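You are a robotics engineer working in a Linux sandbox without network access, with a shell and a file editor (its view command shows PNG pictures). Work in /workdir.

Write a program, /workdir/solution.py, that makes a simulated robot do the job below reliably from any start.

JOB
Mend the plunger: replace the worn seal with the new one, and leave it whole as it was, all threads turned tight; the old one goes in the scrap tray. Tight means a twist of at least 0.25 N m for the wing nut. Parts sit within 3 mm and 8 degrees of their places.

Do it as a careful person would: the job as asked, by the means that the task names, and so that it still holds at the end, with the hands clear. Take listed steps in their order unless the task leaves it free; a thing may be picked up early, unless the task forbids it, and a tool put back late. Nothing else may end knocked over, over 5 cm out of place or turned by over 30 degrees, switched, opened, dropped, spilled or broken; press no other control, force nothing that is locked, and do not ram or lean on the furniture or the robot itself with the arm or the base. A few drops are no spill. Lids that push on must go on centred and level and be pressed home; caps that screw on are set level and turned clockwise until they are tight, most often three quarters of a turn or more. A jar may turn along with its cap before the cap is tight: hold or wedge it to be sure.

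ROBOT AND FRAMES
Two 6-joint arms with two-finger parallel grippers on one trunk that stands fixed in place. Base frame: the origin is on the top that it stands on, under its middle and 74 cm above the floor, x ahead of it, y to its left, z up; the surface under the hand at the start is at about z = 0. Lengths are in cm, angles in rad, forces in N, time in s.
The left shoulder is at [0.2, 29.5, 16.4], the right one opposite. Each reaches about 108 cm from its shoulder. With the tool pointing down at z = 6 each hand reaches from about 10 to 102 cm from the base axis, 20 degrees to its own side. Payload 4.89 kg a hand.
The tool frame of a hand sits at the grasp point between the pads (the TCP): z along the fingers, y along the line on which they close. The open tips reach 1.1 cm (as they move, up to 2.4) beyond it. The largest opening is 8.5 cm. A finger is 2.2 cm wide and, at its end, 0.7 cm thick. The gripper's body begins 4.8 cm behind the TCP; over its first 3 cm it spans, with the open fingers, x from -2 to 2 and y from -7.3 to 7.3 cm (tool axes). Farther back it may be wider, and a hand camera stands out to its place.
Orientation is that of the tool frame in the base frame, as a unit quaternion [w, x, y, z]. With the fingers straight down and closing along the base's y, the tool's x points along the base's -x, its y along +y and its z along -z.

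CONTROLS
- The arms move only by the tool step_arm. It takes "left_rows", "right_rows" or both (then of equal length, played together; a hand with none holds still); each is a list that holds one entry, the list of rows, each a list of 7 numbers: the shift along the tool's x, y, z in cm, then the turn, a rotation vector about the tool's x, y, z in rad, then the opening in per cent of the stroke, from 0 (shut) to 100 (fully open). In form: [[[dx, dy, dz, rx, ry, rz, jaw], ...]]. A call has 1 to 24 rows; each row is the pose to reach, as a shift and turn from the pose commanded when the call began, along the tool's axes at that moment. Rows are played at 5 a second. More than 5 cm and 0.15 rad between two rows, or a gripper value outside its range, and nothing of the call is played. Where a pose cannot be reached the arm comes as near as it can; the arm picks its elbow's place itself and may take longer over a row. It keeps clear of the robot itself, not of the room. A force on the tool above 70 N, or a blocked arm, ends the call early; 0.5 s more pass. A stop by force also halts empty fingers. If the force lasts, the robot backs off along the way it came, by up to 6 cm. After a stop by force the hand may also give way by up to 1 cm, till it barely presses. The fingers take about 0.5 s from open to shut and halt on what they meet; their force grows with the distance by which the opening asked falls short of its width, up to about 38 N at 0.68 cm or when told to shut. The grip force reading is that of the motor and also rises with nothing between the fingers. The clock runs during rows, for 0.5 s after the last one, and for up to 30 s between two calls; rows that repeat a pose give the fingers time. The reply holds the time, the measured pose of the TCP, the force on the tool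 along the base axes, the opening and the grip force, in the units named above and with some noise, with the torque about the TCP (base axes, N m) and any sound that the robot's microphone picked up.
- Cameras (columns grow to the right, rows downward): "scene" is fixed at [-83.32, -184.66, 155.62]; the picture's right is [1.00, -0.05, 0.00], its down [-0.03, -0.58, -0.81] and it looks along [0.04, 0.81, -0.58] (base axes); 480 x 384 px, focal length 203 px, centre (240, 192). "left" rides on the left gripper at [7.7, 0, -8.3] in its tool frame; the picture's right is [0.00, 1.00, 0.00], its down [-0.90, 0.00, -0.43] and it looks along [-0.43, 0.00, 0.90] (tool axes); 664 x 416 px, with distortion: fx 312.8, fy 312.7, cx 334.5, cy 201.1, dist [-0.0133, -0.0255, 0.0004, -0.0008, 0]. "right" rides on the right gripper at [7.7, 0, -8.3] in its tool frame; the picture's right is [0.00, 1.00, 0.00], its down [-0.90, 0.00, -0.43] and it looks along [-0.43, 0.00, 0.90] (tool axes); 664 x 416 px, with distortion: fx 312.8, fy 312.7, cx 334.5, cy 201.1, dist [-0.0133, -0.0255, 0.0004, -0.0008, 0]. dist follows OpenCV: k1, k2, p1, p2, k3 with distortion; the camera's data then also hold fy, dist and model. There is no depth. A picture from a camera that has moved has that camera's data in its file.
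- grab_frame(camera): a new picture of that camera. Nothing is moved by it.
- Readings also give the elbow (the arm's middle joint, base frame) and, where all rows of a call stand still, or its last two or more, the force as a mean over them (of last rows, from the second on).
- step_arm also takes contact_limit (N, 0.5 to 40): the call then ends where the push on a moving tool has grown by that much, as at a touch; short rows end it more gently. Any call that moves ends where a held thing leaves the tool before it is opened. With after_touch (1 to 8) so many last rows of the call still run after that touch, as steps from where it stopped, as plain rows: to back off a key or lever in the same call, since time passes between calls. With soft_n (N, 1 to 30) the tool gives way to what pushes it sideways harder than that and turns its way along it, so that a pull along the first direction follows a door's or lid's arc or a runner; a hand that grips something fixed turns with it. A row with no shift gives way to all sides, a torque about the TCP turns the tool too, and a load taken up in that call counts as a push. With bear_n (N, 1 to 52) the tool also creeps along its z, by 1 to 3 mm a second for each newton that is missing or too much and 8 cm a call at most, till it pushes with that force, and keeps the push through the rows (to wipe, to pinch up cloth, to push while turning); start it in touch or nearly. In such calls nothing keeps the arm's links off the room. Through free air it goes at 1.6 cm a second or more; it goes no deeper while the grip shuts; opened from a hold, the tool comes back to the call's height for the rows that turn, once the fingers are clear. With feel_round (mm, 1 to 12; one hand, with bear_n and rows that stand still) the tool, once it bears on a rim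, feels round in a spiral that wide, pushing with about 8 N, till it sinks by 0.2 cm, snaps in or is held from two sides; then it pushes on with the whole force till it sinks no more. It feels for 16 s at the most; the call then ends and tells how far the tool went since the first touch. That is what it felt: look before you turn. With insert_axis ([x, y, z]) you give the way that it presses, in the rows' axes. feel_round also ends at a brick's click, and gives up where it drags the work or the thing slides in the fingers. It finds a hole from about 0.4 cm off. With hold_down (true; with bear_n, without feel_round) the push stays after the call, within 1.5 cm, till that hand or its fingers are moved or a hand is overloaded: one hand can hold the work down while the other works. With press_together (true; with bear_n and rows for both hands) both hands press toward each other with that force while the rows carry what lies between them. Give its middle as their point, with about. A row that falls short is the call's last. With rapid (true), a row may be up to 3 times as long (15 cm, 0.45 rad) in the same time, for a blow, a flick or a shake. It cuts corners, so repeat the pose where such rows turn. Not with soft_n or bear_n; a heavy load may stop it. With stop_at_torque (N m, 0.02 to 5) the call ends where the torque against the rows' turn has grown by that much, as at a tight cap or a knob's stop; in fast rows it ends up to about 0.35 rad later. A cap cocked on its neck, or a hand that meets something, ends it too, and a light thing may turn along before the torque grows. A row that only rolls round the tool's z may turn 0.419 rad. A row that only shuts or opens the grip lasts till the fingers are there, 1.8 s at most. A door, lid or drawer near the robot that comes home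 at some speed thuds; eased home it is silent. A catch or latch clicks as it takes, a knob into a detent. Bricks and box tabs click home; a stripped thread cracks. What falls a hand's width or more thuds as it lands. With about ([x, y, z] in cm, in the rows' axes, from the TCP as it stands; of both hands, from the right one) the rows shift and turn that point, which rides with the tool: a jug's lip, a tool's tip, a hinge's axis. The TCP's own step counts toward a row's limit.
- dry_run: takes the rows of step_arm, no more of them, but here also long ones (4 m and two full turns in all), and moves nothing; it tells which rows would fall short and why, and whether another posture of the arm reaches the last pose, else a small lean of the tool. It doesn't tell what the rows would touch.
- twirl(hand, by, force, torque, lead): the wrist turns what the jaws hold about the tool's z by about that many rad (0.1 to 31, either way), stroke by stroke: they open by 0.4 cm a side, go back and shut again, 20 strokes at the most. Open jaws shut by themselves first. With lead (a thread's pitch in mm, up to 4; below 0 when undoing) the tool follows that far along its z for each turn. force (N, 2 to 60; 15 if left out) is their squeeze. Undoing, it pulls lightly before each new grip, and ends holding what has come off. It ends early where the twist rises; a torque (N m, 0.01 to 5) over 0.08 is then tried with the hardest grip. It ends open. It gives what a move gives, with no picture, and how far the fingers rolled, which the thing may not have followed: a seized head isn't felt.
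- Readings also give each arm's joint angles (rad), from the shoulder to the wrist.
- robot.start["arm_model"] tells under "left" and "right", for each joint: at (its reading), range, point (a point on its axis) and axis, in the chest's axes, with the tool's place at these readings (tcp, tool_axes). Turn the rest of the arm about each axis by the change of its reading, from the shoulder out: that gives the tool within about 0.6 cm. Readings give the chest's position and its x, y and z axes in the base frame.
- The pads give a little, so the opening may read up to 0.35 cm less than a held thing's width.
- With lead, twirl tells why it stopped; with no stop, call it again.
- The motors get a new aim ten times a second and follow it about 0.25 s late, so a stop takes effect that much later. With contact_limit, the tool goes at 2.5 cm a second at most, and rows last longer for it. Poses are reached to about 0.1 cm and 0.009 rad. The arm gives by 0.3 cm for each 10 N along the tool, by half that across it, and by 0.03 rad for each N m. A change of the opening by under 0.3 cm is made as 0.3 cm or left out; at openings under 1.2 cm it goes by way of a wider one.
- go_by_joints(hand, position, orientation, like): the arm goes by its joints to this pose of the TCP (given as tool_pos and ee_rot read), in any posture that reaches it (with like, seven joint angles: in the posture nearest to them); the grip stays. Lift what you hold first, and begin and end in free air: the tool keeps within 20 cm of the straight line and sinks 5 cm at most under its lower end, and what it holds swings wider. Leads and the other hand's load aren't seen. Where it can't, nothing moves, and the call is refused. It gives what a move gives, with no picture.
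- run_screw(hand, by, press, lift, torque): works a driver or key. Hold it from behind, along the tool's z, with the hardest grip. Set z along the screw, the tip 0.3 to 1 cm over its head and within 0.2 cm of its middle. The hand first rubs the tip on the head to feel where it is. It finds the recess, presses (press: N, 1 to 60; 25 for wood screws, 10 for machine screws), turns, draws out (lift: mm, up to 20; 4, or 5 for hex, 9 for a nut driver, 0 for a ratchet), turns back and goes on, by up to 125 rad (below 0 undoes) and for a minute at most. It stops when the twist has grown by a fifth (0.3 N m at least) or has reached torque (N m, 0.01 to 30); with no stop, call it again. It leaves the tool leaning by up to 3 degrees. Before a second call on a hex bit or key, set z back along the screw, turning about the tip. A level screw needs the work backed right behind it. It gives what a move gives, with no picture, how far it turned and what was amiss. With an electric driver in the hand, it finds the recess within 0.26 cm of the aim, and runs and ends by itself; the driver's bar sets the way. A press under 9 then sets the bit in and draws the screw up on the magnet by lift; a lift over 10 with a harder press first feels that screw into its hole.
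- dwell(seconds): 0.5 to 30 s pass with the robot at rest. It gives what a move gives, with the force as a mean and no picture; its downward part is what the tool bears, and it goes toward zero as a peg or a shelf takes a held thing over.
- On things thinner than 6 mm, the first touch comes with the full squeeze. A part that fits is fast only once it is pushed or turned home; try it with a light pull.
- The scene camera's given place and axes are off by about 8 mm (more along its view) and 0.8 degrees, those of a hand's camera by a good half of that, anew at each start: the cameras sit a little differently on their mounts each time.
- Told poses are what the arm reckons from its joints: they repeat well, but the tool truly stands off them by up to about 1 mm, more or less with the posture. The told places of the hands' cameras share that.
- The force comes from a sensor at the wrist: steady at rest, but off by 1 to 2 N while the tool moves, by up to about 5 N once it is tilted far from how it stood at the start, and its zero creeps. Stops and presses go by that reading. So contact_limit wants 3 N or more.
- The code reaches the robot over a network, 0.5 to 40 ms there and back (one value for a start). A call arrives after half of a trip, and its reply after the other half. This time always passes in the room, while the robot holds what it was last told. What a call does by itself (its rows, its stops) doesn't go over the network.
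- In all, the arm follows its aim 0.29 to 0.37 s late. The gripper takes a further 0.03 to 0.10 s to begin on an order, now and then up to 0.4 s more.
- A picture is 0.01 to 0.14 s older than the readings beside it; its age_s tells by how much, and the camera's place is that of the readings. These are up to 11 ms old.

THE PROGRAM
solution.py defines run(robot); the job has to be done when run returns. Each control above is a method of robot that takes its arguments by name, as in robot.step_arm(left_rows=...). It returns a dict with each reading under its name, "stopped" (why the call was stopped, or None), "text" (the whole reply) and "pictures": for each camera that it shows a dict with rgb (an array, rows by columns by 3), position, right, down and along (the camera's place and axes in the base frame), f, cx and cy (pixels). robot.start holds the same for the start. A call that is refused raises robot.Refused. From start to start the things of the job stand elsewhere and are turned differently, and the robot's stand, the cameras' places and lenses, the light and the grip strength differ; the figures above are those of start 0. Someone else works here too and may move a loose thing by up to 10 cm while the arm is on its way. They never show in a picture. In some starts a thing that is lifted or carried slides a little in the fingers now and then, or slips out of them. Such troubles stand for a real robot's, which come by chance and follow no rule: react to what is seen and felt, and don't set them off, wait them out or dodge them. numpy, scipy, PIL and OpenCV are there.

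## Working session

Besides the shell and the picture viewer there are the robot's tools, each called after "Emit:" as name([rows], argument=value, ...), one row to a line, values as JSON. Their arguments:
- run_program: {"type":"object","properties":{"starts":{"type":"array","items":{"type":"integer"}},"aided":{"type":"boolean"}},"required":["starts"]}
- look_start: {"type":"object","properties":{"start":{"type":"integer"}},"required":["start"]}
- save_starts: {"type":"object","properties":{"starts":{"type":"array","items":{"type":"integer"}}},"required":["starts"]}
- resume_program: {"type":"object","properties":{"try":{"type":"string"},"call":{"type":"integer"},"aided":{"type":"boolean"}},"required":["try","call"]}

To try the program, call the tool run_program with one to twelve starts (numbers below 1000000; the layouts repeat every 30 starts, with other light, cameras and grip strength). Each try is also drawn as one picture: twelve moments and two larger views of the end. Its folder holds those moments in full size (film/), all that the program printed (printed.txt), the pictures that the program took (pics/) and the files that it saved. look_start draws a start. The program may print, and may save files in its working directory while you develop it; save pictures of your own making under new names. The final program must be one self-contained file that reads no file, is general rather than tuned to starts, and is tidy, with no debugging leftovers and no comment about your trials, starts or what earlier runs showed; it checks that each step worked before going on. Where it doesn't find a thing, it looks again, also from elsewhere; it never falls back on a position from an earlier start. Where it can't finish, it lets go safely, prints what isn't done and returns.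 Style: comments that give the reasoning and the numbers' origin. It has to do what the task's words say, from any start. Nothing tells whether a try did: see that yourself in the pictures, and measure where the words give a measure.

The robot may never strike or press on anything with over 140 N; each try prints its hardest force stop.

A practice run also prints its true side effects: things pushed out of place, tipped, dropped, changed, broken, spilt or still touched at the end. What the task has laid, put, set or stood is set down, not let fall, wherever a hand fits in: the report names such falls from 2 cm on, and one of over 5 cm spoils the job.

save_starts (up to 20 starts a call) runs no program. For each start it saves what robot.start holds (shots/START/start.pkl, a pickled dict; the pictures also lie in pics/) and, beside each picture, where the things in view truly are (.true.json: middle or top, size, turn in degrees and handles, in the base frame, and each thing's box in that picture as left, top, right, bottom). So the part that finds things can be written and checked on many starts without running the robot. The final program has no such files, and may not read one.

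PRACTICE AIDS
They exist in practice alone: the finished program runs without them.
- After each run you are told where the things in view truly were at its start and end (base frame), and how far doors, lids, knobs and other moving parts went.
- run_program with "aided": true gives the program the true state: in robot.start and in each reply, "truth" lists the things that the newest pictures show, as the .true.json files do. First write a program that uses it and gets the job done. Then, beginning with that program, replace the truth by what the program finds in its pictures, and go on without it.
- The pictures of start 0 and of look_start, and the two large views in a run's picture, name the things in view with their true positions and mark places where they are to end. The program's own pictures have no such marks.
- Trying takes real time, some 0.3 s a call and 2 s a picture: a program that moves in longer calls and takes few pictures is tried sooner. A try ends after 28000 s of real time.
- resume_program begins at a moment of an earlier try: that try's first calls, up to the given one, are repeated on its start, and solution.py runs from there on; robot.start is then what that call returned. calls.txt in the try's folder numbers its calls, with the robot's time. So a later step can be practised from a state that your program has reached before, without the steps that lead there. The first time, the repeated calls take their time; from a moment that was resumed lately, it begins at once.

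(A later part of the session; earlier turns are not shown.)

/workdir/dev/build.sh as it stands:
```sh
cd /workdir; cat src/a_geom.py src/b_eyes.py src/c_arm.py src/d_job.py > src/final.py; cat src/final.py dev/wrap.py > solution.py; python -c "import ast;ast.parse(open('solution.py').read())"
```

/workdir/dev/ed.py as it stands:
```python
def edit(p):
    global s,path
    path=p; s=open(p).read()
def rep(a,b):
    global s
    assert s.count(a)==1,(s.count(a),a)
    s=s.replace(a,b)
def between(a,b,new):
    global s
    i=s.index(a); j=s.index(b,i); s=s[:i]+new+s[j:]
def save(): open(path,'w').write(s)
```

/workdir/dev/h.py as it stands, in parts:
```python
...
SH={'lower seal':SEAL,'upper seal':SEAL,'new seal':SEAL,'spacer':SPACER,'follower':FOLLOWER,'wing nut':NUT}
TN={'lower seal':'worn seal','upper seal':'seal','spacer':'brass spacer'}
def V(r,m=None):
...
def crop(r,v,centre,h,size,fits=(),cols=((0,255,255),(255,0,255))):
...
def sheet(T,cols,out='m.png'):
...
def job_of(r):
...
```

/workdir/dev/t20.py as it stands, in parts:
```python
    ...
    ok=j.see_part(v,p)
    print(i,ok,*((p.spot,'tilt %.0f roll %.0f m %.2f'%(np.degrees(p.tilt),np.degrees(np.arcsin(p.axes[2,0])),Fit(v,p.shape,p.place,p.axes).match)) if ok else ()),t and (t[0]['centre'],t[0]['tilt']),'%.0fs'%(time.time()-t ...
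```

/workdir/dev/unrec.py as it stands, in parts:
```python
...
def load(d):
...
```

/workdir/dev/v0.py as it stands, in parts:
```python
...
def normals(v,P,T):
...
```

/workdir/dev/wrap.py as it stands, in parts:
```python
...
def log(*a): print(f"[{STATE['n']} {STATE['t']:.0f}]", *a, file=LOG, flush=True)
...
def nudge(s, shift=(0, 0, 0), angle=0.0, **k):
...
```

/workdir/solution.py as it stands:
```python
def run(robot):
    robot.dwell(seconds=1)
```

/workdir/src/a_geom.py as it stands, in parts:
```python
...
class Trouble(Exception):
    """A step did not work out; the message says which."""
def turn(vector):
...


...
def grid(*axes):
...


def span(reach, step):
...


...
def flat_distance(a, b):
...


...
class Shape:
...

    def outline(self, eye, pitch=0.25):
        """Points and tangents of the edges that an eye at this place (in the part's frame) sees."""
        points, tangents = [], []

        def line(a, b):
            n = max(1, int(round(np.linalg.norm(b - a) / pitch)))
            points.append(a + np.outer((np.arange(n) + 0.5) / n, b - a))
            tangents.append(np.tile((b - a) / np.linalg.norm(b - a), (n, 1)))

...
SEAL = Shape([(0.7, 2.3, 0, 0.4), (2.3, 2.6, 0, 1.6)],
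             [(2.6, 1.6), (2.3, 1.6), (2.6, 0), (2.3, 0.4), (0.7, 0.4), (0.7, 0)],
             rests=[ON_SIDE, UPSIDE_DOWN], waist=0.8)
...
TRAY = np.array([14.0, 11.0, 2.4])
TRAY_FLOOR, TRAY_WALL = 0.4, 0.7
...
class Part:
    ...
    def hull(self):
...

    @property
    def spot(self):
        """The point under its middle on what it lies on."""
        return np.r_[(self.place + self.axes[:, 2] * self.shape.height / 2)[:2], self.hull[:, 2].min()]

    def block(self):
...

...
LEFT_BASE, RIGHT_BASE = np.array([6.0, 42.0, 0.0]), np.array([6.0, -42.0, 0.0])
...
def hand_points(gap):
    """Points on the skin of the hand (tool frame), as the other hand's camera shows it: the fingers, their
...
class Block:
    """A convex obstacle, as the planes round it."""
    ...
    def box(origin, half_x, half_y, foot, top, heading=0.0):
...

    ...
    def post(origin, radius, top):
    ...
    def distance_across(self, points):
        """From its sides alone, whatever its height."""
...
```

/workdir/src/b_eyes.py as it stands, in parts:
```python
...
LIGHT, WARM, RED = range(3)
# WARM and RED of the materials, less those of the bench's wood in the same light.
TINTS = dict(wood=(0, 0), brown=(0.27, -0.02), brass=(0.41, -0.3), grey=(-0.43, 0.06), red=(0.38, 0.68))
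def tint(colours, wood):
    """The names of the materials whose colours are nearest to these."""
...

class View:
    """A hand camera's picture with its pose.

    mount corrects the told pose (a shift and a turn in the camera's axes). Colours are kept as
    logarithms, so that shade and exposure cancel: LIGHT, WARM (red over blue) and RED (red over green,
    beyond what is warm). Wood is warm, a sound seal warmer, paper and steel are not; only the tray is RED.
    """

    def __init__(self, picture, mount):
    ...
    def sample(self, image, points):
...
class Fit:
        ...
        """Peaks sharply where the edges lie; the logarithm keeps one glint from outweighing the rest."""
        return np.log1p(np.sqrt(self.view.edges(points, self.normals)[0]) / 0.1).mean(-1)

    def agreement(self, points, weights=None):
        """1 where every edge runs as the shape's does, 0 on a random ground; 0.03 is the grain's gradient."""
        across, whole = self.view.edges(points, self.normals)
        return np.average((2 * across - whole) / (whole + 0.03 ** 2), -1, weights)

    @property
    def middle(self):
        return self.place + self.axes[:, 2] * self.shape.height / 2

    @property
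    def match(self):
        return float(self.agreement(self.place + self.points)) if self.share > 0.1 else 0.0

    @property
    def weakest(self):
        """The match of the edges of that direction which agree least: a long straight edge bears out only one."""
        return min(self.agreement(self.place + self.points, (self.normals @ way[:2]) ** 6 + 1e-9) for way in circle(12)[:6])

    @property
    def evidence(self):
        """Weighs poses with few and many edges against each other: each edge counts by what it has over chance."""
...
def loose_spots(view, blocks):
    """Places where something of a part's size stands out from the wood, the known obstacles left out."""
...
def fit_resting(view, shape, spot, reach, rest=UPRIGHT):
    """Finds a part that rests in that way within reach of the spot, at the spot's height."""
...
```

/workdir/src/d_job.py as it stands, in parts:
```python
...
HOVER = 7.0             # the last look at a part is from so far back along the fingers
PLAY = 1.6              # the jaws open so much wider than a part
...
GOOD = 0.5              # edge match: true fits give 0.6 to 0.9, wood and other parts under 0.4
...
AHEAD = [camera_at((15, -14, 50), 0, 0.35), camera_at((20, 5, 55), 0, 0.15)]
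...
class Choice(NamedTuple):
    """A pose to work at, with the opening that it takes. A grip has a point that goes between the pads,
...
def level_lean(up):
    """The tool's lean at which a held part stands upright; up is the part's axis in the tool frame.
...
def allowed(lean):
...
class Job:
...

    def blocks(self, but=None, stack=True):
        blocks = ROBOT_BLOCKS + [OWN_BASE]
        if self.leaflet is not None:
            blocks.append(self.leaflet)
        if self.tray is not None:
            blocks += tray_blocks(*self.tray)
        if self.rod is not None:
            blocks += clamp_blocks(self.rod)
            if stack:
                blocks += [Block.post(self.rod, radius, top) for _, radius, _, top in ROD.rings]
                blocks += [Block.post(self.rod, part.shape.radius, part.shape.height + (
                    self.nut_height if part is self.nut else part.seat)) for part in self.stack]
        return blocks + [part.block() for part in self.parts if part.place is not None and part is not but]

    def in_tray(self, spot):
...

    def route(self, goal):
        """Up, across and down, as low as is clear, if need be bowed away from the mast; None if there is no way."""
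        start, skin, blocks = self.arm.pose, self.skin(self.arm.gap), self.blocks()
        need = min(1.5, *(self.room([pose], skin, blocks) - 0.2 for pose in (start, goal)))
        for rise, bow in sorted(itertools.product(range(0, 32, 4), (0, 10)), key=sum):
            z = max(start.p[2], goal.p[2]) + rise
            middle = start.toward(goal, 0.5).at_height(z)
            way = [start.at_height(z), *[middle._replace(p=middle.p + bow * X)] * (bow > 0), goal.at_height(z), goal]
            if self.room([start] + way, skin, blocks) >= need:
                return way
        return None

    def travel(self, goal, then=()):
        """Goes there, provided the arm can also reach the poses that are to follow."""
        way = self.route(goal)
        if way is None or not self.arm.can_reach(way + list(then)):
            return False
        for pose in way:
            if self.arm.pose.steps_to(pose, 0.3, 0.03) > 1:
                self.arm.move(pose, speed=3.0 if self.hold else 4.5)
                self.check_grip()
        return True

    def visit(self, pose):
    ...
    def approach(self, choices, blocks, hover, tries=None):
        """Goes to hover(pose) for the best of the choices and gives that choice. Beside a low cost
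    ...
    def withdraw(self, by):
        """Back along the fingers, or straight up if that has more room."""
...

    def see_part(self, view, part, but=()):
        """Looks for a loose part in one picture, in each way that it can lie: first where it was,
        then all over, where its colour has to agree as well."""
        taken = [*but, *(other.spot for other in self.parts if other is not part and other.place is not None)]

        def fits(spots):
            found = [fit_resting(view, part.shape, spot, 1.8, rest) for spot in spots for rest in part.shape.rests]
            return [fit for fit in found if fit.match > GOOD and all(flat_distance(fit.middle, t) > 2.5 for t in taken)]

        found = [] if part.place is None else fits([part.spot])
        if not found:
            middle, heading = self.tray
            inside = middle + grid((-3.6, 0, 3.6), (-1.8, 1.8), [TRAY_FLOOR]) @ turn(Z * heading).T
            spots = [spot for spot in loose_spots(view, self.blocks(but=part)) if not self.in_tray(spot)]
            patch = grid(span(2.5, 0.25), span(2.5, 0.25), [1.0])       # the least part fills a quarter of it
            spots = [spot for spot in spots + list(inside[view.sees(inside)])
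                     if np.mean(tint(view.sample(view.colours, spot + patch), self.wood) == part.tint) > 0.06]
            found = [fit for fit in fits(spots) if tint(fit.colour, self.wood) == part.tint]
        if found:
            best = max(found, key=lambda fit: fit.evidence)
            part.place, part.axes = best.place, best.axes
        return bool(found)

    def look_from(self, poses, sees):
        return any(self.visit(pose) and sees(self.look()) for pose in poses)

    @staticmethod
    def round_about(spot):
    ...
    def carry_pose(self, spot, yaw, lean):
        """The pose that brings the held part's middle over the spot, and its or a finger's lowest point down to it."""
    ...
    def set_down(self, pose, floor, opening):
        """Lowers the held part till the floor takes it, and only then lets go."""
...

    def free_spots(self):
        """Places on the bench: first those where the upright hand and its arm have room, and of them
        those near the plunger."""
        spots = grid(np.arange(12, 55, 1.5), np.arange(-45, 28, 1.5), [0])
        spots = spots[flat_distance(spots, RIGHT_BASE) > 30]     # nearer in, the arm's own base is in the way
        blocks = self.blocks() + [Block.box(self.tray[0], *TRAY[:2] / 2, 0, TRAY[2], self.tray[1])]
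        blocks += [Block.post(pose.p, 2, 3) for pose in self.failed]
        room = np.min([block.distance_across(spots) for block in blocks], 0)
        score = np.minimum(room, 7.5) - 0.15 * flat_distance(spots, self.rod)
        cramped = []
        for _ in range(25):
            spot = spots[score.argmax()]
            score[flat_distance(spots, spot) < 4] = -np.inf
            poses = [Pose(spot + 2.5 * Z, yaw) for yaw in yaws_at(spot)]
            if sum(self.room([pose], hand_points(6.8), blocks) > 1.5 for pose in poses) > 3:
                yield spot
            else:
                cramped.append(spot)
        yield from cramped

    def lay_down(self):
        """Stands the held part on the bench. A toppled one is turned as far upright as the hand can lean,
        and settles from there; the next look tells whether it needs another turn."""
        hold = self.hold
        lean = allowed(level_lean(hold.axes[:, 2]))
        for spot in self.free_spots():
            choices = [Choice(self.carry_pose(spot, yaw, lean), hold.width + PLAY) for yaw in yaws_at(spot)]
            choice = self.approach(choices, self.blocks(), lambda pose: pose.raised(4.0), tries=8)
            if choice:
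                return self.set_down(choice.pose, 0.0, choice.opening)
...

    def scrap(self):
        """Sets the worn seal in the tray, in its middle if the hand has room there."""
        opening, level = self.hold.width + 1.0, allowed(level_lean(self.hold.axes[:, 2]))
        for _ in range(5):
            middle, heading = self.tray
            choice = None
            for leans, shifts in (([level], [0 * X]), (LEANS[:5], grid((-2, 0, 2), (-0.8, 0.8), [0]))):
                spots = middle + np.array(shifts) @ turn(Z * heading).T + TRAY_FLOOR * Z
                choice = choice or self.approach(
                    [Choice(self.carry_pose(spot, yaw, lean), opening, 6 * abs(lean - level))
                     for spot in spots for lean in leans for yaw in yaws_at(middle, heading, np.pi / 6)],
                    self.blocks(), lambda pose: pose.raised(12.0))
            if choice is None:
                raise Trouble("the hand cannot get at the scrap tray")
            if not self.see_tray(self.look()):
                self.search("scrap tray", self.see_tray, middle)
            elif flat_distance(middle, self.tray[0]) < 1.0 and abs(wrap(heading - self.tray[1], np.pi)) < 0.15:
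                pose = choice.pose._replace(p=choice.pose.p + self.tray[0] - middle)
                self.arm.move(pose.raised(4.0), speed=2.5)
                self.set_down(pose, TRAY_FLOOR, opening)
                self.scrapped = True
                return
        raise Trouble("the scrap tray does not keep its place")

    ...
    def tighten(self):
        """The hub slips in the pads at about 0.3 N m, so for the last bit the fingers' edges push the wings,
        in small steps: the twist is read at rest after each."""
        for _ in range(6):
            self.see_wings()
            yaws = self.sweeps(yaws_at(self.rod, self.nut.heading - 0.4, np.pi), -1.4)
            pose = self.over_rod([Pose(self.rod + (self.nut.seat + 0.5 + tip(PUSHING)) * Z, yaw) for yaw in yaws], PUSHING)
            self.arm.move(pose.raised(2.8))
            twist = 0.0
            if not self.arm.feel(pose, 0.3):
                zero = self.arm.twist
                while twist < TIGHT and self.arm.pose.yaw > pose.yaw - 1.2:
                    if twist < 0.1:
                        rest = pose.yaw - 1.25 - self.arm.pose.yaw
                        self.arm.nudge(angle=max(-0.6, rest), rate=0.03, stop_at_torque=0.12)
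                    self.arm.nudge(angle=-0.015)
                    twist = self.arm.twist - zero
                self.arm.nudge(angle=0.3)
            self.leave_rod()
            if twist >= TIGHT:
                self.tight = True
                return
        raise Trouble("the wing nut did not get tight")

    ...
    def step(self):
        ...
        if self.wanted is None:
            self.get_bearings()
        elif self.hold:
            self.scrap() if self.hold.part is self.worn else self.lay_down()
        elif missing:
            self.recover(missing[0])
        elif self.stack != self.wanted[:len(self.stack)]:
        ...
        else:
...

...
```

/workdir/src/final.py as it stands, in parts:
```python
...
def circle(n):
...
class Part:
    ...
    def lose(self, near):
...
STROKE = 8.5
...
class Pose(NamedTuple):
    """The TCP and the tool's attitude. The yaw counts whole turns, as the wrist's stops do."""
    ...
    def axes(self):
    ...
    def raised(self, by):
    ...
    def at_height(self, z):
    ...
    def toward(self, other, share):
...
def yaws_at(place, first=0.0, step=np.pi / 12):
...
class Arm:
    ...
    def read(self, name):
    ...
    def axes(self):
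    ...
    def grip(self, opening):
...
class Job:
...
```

```bash
cd /workdir; python - <<'EOF'
exec(open('dev/ed.py').read())
edit('src/b_eyes.py')
between("    @property\n    def evidence(self):","    @property\n    def colour","")
save()
edit('src/d_job.py')
between("    def see_part(self","    def look_from",'''    def see_part(self, view, part, but=()):
        """Looks for a loose part in one picture, in each way that it can lie: first where it was, then all
        over, where its colour has to agree as well. It may have knocked others aside or landed on them."""
        others = [other for other in self.parts if other is not part and other.place is not None]
        taken = [*but, *(other.spot for other in others if (other.shape, other.tint) == (part.shape, part.tint))]

        def fits(spots):
            found = [fit_resting(view, part.shape, spot, 1.8, rest) for spot in spots for rest in part.shape.rests]
            return [fit for fit in found if fit.match > GOOD and fit.weakest > 0.35
                    and all(np.linalg.norm(fit.spot - spot) > 1.3 for spot in taken)]

        found = [] if part.place is None else fits([part.spot])
        if not found:
            middle, heading = self.tray
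            spots = [spot for spot in loose_spots(view, self.blocks(loose=False)) if not self.in_tray(spot)]
            spots += list(middle + grid((-3.6, 0, 3.6), (-1.8, 1.8), [TRAY_FLOOR]) @ turn(Z * heading).T)
            spots += [other.spot + SEAL.height * Z for other in others if other.shape is SEAL]
            patch = grid(span(2.5, 0.25), span(2.5, 0.25), [1.0])       # the least part fills a quarter of it
            spots = [spot for spot in spots
                     if np.mean(tint(view.sample(view.colours, spot + patch), self.wood) == part.tint) > 0.06]
            found = [fit for fit in fits(spots) if tint(fit.colour, self.wood) == part.tint]
        if found:
            best = max(found, key=lambda fit: fit.weakest)
            part.place, part.axes = best.place, best.axes
        return bool(found)

''')
rep("    def blocks(self, but=None, stack=True):","    def blocks(self, but=None, stack=True, loose=True):")
rep("for part in self.parts if part.place is not None and part is not but]","for part in self.parts if loose and part.place is not None and part is not but]")
between("    def route(self","    def travel(",'''    def route(self, goal):
        """As straight and low as is clear: up, across and down, if need be bowed away from the mast.
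        None if there is no way."""
        start, skin, blocks = self.arm.pose, self.skin(self.arm.gap), self.blocks()
        need = min(1.5, *(self.room([pose], skin, blocks) - 0.2 for pose in (start, goal)))
        low, high = sorted((start.p[2], goal.p[2]))
        for z, bow in sorted(itertools.product([high, *np.arange(low, high + 30, 4)], (0, 10)), key=sum):
            first, last = (pose.at_height(max(pose.p[2], z)) for pose in (start, goal))
            middle = first.toward(last, 0.5)
            way = [first, *[middle._replace(p=middle.p + bow * X)] * (bow > 0), last, goal]
            if self.room([start] + way, skin, blocks) >= need:
                return way
        return None

''')
between("    def free_spots(self","    def scrap(",'''    def free_spots(self):
        """Places on the bench with room for the open hand, those near the plunger first."""
        spots = grid(np.arange(12, 55, 1.5), np.arange(-45, 28, 1.5), [0])
        spots = spots[flat_distance(spots, RIGHT_BASE) > 30]     # nearer in, the arm's own base is in the way
        blocks = self.blocks() + [Block.box(self.tray[0], *TRAY[:2] / 2, 0, TRAY[2], self.tray[1])]
        blocks += [Block.post(pose.p, 2, 3) for pose in self.failed]
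        room = np.min([block.distance_across(spots) for block in blocks], 0)
        score = np.minimum(room, 7.5) - 0.15 * flat_distance(spots, self.rod)
        for _ in range(25):
            spot = spots[score.argmax()]
            score[flat_distance(spots, spot) < 4] = -np.inf
            yield spot

    def lay_down(self):
        """Stands the held part on the bench, where there is room to take it again. A toppled one is turned as
        far upright as the hand can lean; if that is not enough, the hand will next come from the other side."""
        hold, blocks = self.hold, self.blocks()
        level = level_lean(hold.axes[:, 2])
        lean = allowed(level)
        next_lean = allowed(-np.sign(lean)) if abs(level - lean) > 0.6 else 0.0
        for need, spot in itertools.product((1.5, -np.inf), self.free_spots()):
            choices = [Choice(self.carry_pose(spot, yaw, lean), hold.width + PLAY) for yaw in yaws_at(spot)
                       if self.room([Pose(spot + 2.5 * Z, yaw, next_lean)], hand_points(7.0), blocks) > need]
            choice = self.approach(choices, blocks, lambda pose: pose.raised(4.0), tries=8)
            if choice:
                return self.set_down(choice.pose, 0.0, choice.opening)
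        raise Trouble(f"no place was found for the {hold.part.name}")

''')
rep("self.arm.nudge(angle=-0.015)","self.arm.nudge(angle=-0.01)")
rep("""                self.lay_down()
            self.withdraw(HOVER)
""","""                self.lay_down()
            self.visit(AHEAD[0])
""")
save()
edit('src/b_eyes.py')
rep('''    def middle(self):
        return self.place + self.axes[:, 2] * self.shape.height / 2
''','''    def spot(self):
        return self.shape.spot(self.place, self.axes)
''')
save()
edit('src/a_geom.py')
rep('''        """The point under its middle on what it lies on."""
        return np.r_[(self.place + self.axes[:, 2] * self.shape.height / 2)[:2], self.hull[:, 2].min()]
''','''        return self.shape.spot(self.place, self.axes)
''')
rep('''    def outline(self, eye''','''    def spot(self, place, axes):
        """The point under its middle on what it lies on."""
        return place + axes[:, 2] * (1, 1, 0) * self.height / 2 + (self.hull @ axes[2]).min() * Z

    def outline(self, eye''')
save()
EOF
sh dev/build.sh
sed -i "s/m %.2f'%(np.degrees(p.tilt),np.degrees(np.arcsin(p.axes\[2,0\])),Fit(v,p.shape,p.place,p.axes).match)/m %.2f w %.2f'%(np.degrees(p.tilt),np.degrees(np.arcsin(p.axes[2,0])),Fit(v,p.shape,p.place,p.axes).match,Fit(v,p.shape,p.place,p.axes).weakest)/" dev/t20.py
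(python dev/t20.py 028_start18 follower 11 22;python dev/t20.py 028_start18 'wing nut' 8 9; python dev/t20.py 028_start1 follower 10 12) > o1.txt & (python dev/t20.py 028_start11 'upper seal' 14 24; python dev/t20.py 028_start11 'wing nut' 8 10; python dev/t20.py 028_start7 follower 10 13; python dev/t20.py 028_start7 spacer 18 20) > o2.txt; wait; cat o1.txt o2.txt
```

```text
11 True [20.96  3.4   0.  ] tilt 180 roll 0 m 0.93 w 0.90 ([21.0, 3.5, 1.3], 180) 3s
12 True [19.9   2.63  0.  ] tilt 107 roll 0 m 0.94 w 0.91 ([21.0, 3.5, 1.3], 180) 3s
13 True [21.03  3.43  0.  ] tilt 180 roll 0 m 0.86 w 0.83 ([21.0, 3.5, 1.3], 180) 3s
14 True [21.01  3.46  0.  ] tilt 180 roll 0 m 0.87 w 0.79 ([21.0, 3.5, 1.3], 180) 2s
15 False ([21.0, 3.5, 1.3], 180) 2s
16 True [20.88  3.49  0.  ] tilt 180 roll 0 m 0.91 w 0.90 ([21.0, 3.5, 1.3], 180) 3s
17 True [20.85  3.32  1.6 ] tilt 180 roll 0 m 0.93 w 0.92 ([21.0, 3.5, 1.3], 180) 2s
18 True [20.96  3.38  0.  ] tilt 180 roll 0 m 0.90 w 0.86 ([21.0, 3.5, 1.3], 180) 3s
19 True [20.72  3.6   0.  ] tilt 180 roll 0 m 0.92 w 0.90 ([21.0, 3.5, 1.3], 180) 6s
20 True [21.26  3.36  1.6 ] tilt 180 roll 0 m 0.95 w 0.94 ([21.0, 3.5, 1.3], 180) 4s
21 True [20.69  3.26  1.6 ] tilt 180 roll 0 m 0.96 w 0.96 ([21.0, 3.5, 1.3], 180) 4s
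8 False ([26.1, -6.6, 1.2], 90) 4s
10 False ([34.5, -6.0, 1.8], 107) 3s
11 False ([34.5, -6.0, 1.8], 107) 2s
14 True [ 34.66 -21.66   0.  ] tilt 180 roll 0 m 0.87 w 0.84 ([34.7, -21.5, 2.4], 0) 2s
15 True [ 34.68 -21.36   1.6 ] tilt 0 roll 0 m 0.83 w 0.81 ([34.7, -21.5, 2.4], 0) 2s
16 True [ 34.66 -22.51   0.  ] tilt 0 roll 0 m 0.82 w 0.80 ([34.7, -21.5, 2.4], 0) 1s
17 True [ 34.52 -21.11   1.6 ] tilt 180 roll 0 m 0.85 w 0.80 ([34.7, -21.5, 2.4], 0) 2s
18 True [ 34.77 -21.36   1.6 ] tilt 0 roll 0 m 0.90 w 0.88 ([34.7, -21.5, 2.4], 0) 2s
19 True [ 35.08 -22.01   0.  ] tilt 0 roll 0 m 0.79 w 0.75 ([34.7, -21.5, 2.4], 0) 3s
20 True [ 34.91 -22.75   0.  ] tilt 0 roll 0 m 0.79 w 0.75 ([34.7, -21.5, 2.4], 0) 4s
21 True [ 34.71 -21.37   1.6 ] tilt 0 roll 0 m 0.78 w 0.73 ([34.7, -21.5, 2.4], 0) 3s
22 True [ 34.42 -21.19   1.6 ] tilt 180 roll 0 m 0.81 w 0.75 ([34.7, -21.5, 2.4], 0) 2s
23 True [ 34.59 -21.82   0.  ] tilt 180 roll 0 m 0.82 w 0.75 ([34.7, -21.5, 2.4], 0) 2s
8 False ([18.6, -7.7, 1.4], 180) 1s
9 False ([18.6, -7.7, 1.4], 180) 1s
10 False ([19.4, -1.9, 1.8], 107) 3s
11 False ([19.4, -1.9, 1.8], 107) 5s
12 False ([19.4, -1.9, 1.8], 107) 3s
18 False ([37.9, 1.3, 1.4], 0) 1s
19 False ([37.9, 1.3, 1.4], 0) 1s
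```

```bash
cd /workdir; python - <<'EOF'
exec(open('dev/ed.py').read())
edit('src/d_job.py')
between("    def see_part(self","    def look_from",'''    def see_part(self, view, part, but=()):
        """Looks for a loose part in one picture, in each way that it can lie: first where it was, then all
        over, where its colour has to agree as well. It may have knocked others aside or landed on a seal."""
        others = [other for other in self.parts if other is not part and other.place is not None]
        taken = [*but, *(other.spot for other in others if (other.shape, other.tint) == (part.shape, part.tint))]

        def best_at(spot):
            floors = [TRAY_FLOOR if self.in_tray(spot) else 0.0]
            floors += [SEAL.height for other in others if other.shape is SEAL and flat_distance(other.spot, spot) < 2.6]
            return max((fit_resting(view, part.shape, np.r_[spot[:2], floor], 1.8, rest)
                        for floor in floors for rest in part.shape.rests), key=lambda fit: fit.weakest)

        def fits(spots):
            return [fit for fit in map(best_at, spots) if fit.match > GOOD and fit.weakest > 0.35
                    and all(np.linalg.norm(fit.spot - spot) > 1.3 for spot in taken)]

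        found = [] if part.place is None else fits([part.spot])
        if not found:
            middle, heading = self.tray
            spots = [spot for spot in loose_spots(view, self.blocks(loose=False)) if not self.in_tray(spot)]
            spots += list(middle + grid((-3.6, 0, 3.6), (-1.8, 1.8), [0]) @ turn(Z * heading).T)
            patch = grid(span(2.5, 0.25), span(2.5, 0.25), [1.0])       # the least part fills a quarter of it
            spots = [spot for spot in spots
                     if np.mean(tint(view.sample(view.colours, spot + patch), self.wood) == part.tint) > 0.06]
            found = [fit for fit in fits(spots) if tint(fit.colour, self.wood) == part.tint]
        if found:
            best = max(found, key=lambda fit: fit.weakest)
            part.place, part.axes = best.place, best.axes
        return bool(found)

''')
save()
edit('src/b_eyes.py')
rep('''        return min(self.agreement(self.place + self.points, (self.normals @ way[:2]) ** 6 + 1e-9) for way in circle(12)[:6])
''','''        weights = (circle(12)[:6, :2] @ self.normals.T) ** 6 + 1e-9
        return min(self.agreement(self.place + self.points, w) for w in weights) if self.share > 0.1 else 0.0
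''')
save()
EOF
sh dev/build.sh
cat > dev/t22.py <<'EOF'
exec(open('dev/h.py').read())
T=[]
for d,name,idx in (('028_start18','wing nut',(8,)),('028_start1','follower',(10,11)),('028_start11','wing nut',(8,9)),('028_start7','follower',(10,11,12)),('028_start7','spacer',(18,19))):
    R=load('data/'+d)
    for i in idx:
        r=R[i]; v=V(r); j=job_of(r); t=[t for q in R[i:i+4] for t in q['truth'] if t['name']==TN.get(name,name) and 'centre' in t][0]; c=np.array(t['centre'])
        f=max([fit_resting(v,SH[name],c*(1,1,0),1.8,rest) for rest in SH[name].rests],key=lambda f:f.weakest)
        S=loose_spots(v,j.blocks(loose=False)); D=[round(float(flat_distance(s,c)),1) for s in S]
        print(d,i,t['tilt'],'m%.2f w%.2f share %.2f'%(f.match,f.weakest,f.share),tint(f.colour,j.wood),len(S),min(D),np.argmin(D))
        T.append(crop(r,v,c,int(2600/np.linalg.norm(v.eye-c)),240))
sheet(T,5)
EOF
python dev/t22.py
```

```text
028_start18 8 90 m0.50 w0.33 share 1.00 brass 12 0.4 1
028_start1 10 107 m0.62 w0.57 share 1.00 wood 12 0.2 2
028_start1 11 107 m0.69 w0.62 share 1.00 wood 12 0.5 3
028_start11 8 180 m0.77 w0.72 share 1.00 grey 12 0.9 2
028_start11 9 180 m0.73 w0.64 share 1.00 grey 12 0.4 2
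028_start7 10 107 m0.69 w0.61 share 1.00 wood 12 0.2 3
028_start7 11 107 m0.72 w0.65 share 0.70 wood 12 0.4 2
028_start7 12 107 m0.69 w0.57 share 1.00 wood 12 0.4 4
028_start7 18 0 m0.95 w0.94 share 1.00 wood 12 0.1 3
028_start7 19 0 m0.91 w0.87 share 1.00 wood 12 0.2 0
```

View /workdir/m.png

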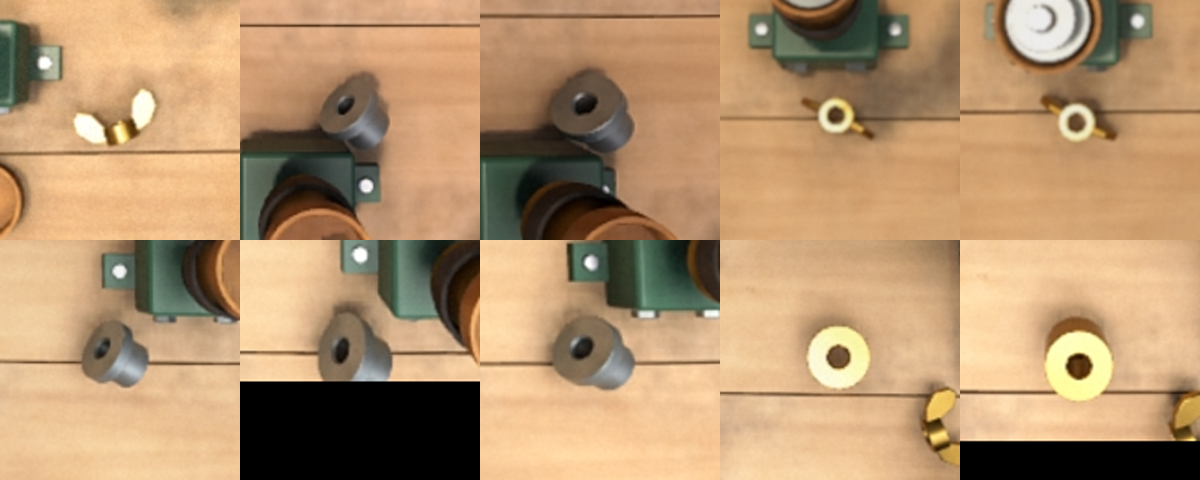

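```bash
cd /workdir; python - <<'EOF'
exec(open('dev/ed.py').read())
edit('src/b_eyes.py')
between("# WARM and RED of the materials","class View:",'''# WARM and RED of the materials, less those of the bench's wood in the same light. Brass pales where it glares.
TINTS = [("wood", 0, 0), ("brown", 0.27, -0.02), ("brass", 0.41, -0.3), ("brass", -0.1, -0.25),
         ("grey", -0.28, 0.05), ("red", 0.38, 0.68)]


def tint(colours, wood):
    """The names of the materials whose colours are nearest to these."""
    names, *tints = map(np.array, zip(*TINTS))
    return names[np.linalg.norm((colours - wood)[..., None, [WARM, RED]] - np.transpose(tints), axis=-1).argmin(-1)]


''')
save()
EOF
sh dev/build.sh; python dev/t22.py; python - <<'EOF'
import sys; sys.path.insert(0,'/workdir/dev')
EOF
cat > dev/e15.py <<'EOF'

# drop test: two of the parts are let go once in mid-air, to give the recovery real work
import random
_ld = Job.lay_down
DROP = {}
def drop(s, spot, rng):
    part = s.hold.part
    lean = rng.choice([-0.5, -0.25, 0.25, 0.45])
    c = s.approach([Choice(s.carry_pose(spot, yaw, lean), s.hold.width + PLAY) for yaw in yaws_at(spot)], s.blocks(), lambda p: p.raised(15.0), tries=6)
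    if c:
        log('  NOTE drop', part.name, spot, lean); s.arm.grip(STROKE); s.hold = None; part.lose(spot)
    return bool(c)
def due(s):
    if not DROP:
        DROP['rng'] = rng = random.Random(int(s.rod[0] * 1000) + SEED); DROP['todo'] = rng.sample(['wing nut', 'follower', 'upper seal', 'spacer', 'lower seal', 'wing nut'], 2)
    if s.hold.part.name in DROP['todo']:
        DROP['todo'].remove(s.hold.part.name)
        for spot in s.free_spots():
            if drop(s, spot + (s.rod - spot) * DROP['rng'].uniform(0, 0.35), DROP['rng']): return True
def lay_down(s): return due(s) or _ld(s)
_sc = Job.scrap
def scrap(s): return due(s) or _sc(s)
Job.lay_down, Job.scrap = lay_down, scrap
SEED = 1
EOF
cat src/final.py dev/wrap.py dev/e15.py > solution.py
```

```text
028_start18 8 90 m0.50 w0.33 share 1.00 brass 12 0.4 1
028_start1 10 107 m0.62 w0.57 share 1.00 grey 12 0.2 2
028_start1 11 107 m0.69 w0.62 share 1.00 wood 12 0.5 3
028_start11 8 180 m0.77 w0.72 share 1.00 grey 12 0.9 2
028_start11 9 180 m0.73 w0.64 share 1.00 grey 12 0.4 2
028_start7 10 107 m0.69 w0.61 share 1.00 grey 12 0.2 3
028_start7 11 107 m0.72 w0.65 share 0.70 wood 12 0.4 2
028_start7 12 107 m0.69 w0.57 share 1.00 wood 12 0.4 4
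028_start7 18 0 m0.95 w0.94 share 1.00 brass 12 0.1 3
028_start7 19 0 m0.91 w0.87 share 1.00 brass 12 0.2 0
```

Emit:
run_program(starts=[28,4,19,23,9,14], aided=true)

```text
start 28: the program ran to its end; ended at 777 s after 364 calls; force stops 0; side effects: none; picture: runs/035_start28/film.png
truly, at the start (base frame, cm): scrap tray top [21.2, 31.9, 0.4], turned -98.0 degrees; leaflet middle [44.1, -22.1, 13.3], turned -72.0 degrees
truly, at the end (base frame, cm): new seal middle [20.1, -2.0, 7.4], turned -32.0 degrees; brass spacer middle [20.0, -2.0, 8.4], turned -89.0 degrees; seal middle [20.0, -2.0, 10.6], turned 165.0 degrees; follower middle [20.0, -1.9, 11.5], turned -52.0 degrees; wing nut middle [20.0, -2.0, 14.2], turned 108.0 degrees; worn seal middle [21.0, 32.0, 1.2], turned -127.0 degrees; scrap tray top [21.2, 31.9, 0.4], turned -98.0 degrees; scrap tray middle [21.2, 31.9, 1.2], turned -98.0 degrees
Done: the new seal is in, the wing nut tight and the worn seal in the scrap tray.

start 4: the program ran to its end; ended at 1104 s after 489 calls; force stops 0; side effects: none; picture: runs/035_start4/film.png
truly, at the start (base frame, cm): new seal middle [20.7, -27.0, 0.8], turned -176.0 degrees; brass spacer middle [15.0, -2.0, 8.4], turned -90.0 degrees; seal middle [15.0, -2.0, 10.6], turned -90.0 degrees; follower middle [15.0, -2.0, 11.5], turned -90.0 degrees; wing nut middle [15.0, -2.0, 14.2], turned -90.0 degrees; worn seal middle [15.0, -2.0, 7.4], turned -90.0 degrees; scrap tray top [5.8, 19.1, 0.4], turned -60.0 degrees; leaflet middle [41.9, -6.5, 13.3], turned -83.0 degrees
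truly, at the end (base frame, cm): new seal middle [14.9, -2.0, 7.4], turned 154.0 degrees; brass spacer middle [14.9, -2.0, 8.4], turned 89.0 degrees; seal middle [15.0, -1.9, 10.6], turned -71.0 degrees; follower middle [15.1, -2.0, 11.5], turned -89.0 degrees; wing nut middle [15.0, -2.0, 14.2], turned -62.0 degrees; worn seal middle [6.3, 19.4, 1.2], turned -92.0 degrees; scrap tray top [5.8, 19.1, 0.4], turned -60.0 degrees; scrap tray middle [5.8, 19.1, 1.2], turned -60.0 degrees; leaflet middle [42.0, -6.5, 13.3], turned -83.0 degrees
Mishap: the wing nut slipped out.
Mishap: the wing nut is not where the hand can take it.
Mishap: the wing nut is not where the hand can take it.
Done: the new seal is in, the wing nut tight and the worn seal in the scrap tray.

start 19: the program ran to its end; ended at 1045 s after 446 calls; force stops 0; side effects: none; picture: runs/035_start19/film.png
truly, at the start (base frame, cm): new seal middle [13.0, -22.2, 0.8], turned -66.0 degrees; seal middle [15.0, 3.0, 10.6], turned -90.0 degrees; follower middle [15.0, 3.0, 11.5], turned -90.0 degrees; wing nut middle [15.0, 3.0, 14.2], turned -90.0 degrees; scrap tray top [6.0, 22.1, 0.4], turned -68.0 degrees; leaflet middle [39.0, -1.4, 13.3], turned -100.0 degrees
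truly, at the end (base frame, cm): new seal middle [15.0, 3.1, 7.4], turned -95.0 degrees; brass spacer middle [15.0, 2.9, 8.4], turned 74.0 degrees; seal middle [15.1, 3.0, 10.6], turned -84.0 degrees; follower middle [15.1, 3.0, 11.5], turned -90.0 degrees; wing nut middle [15.0, 3.0, 14.2], turned -62.0 degrees; worn seal middle [6.0, 22.1, 1.2], turned -96.0 degrees; scrap tray top [6.0, 22.1, 0.4], turned -68.0 degrees; scrap tray middle [6.0, 22.1, 1.2], turned -68.0 degrees; leaflet middle [39.0, -1.4, 13.3], turned -100.0 degrees
Mishap: the wing nut slipped out.
Done: the new seal is in, the wing nut tight and the worn seal in the scrap tray.

start 23: the program ran to its end; ended at 1006 s after 485 calls; force stops 0; side effects: none; picture: runs/035_start23/film.png
truly, at the start (base frame, cm): brass spacer middle [20.0, -12.0, 8.4], turned -90.0 degrees; seal middle [20.0, -12.0, 10.6], turned -90.0 degrees; follower middle [20.0, -12.0, 11.5], turned -90.0 degrees; wing nut middle [20.0, -12.0, 14.2], turned -90.0 degrees; worn seal middle [20.0, -12.0, 7.4], turned -90.0 degrees; scrap tray top [29.2, -7.2, 0.4], turned 96.0 degrees; leaflet middle [48.7, -25.4, 13.3], turned -93.0 degrees; scrap tray middle [29.2, -7.2, 1.2], turned 96.0 degrees
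truly, at the end (base frame, cm): new seal middle [20.0, -12.0, 7.4], turned -165.0 degrees; brass spacer middle [19.9, -12.0, 8.4], turned -88.0 degrees; seal middle [20.0, -12.0, 10.6], turned -76.0 degrees; follower middle [20.0, -12.1, 11.5], turned 20.0 degrees; wing nut middle [29.3, -14.2, 2.2], turned 77.0 degrees; worn seal middle [29.2, -7.1, 1.2], turned -58.0 degrees; scrap tray top [29.2, -7.2, 0.4], turned 96.0 degrees; leaflet middle [48.7, -25.4, 13.3], turned -93.0 degrees
Mishap: the spacer slipped out.
Mishap: the spacer slipped out.
Mishap: the wing nut is not where the hand can take it.
Mishap: the wing nut was not found.
Mishap: the wing nut was not found.
Mishap: the wing nut was not found.
Mishap: the wing nut was not found.
Mishap: the wing nut was not found.
Mishap: the wing nut was not found.
Not done: the plunger is not rebuilt on the new seal; the wing nut is not tightened; the last look is lacking.

start 9: the program ran to its end; ended at 766 s after 370 calls; force stops 0; side effects: none; picture: runs/035_start9/film.png
truly, at the start (base frame, cm): new seal middle [34.3, -9.8, 0.8], turned 88.0 degrees; brass spacer middle [25.0, -12.0, 8.4], turned -90.0 degrees; seal middle [25.0, -12.0, 10.6], turned -90.0 degrees; follower middle [25.0, -12.0, 11.5], turned -90.0 degrees; wing nut middle [25.0, -12.0, 14.2], turned -90.0 degrees; worn seal middle [25.0, -12.0, 7.4], turned -90.0 degrees; scrap tray top [24.1, 16.8, 0.4], turned -88.0 degrees; leaflet middle [51.8, -12.9, 13.3], turned -95.0 degrees; scrap tray middle [24.1, 16.8, 1.2], turned -88.0 degrees
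truly, at the end (base frame, cm): new seal middle [25.0, -12.0, 7.4], turned -48.0 degrees; brass spacer middle [25.1, -12.0, 8.4], turned 100.0 degrees; seal middle [25.0, -12.0, 10.6], turned -105.0 degrees; follower middle [25.0, -12.0, 11.5], turned -88.0 degrees; wing nut middle [25.0, -12.0, 14.2], turned 100.0 degrees; worn seal middle [24.1, 16.9, 1.2], turned -73.0 degrees; scrap tray top [24.1, 16.8, 0.4], turned -88.0 degrees; scrap tray middle [24.1, 16.8, 1.2], turned -88.0 degrees; leaflet middle [51.8, -12.9, 13.3], turned -95.0 degrees
Done: the new seal is in, the wing nut tight and the worn seal in the scrap tray.

start 14: the program ran to its end; ended at 877 s after 500 calls; force stops 0; side effects: none; picture: runs/035_start14/film.png
truly, at the start (base frame, cm): brass spacer middle [30.0, -12.0, 8.4], turned -90.0 degrees; seal middle [30.0, -12.0, 10.6], turned -90.0 degrees; follower middle [30.0, -12.0, 11.5], turned -90.0 degrees; wing nut middle [30.0, -12.0, 14.2], turned -90.0 degrees; worn seal middle [30.0, -12.0, 7.4], turned -90.0 degrees; scrap tray top [43.7, 18.4, 0.4], turned -111.0 degrees; scrap tray middle [43.7, 18.4, 1.2], turned -111.0 degrees; leaflet middle [57.7, -22.0, 13.3], turned -98.0 degrees
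truly, at the end (base frame, cm): new seal middle [30.1, -12.1, 7.4], turned 159.0 degrees; brass spacer middle [29.9, -12.0, 8.4], turned -100.0 degrees; seal middle [29.9, -11.9, 10.6], turned -90.0 degrees; follower middle [30.0, -11.9, 11.5], turned -95.0 degrees; wing nut middle [30.0, -12.0, 14.2], turned -108.0 degrees; worn seal middle [43.8, 18.5, 1.2], turned -117.0 degrees; scrap tray top [43.7, 18.4, 0.4], turned -111.0 degrees; scrap tray middle [43.7, 18.4, 1.2], turned -111.0 degrees; leaflet middle [57.7, -22.0, 13.3], turned -98.0 degrees
Mishap: the wing nut slipped out.
Mishap: the follower slipped out.
Done: the new seal is in, the wing nut tight and the worn seal in the scrap tray.
```

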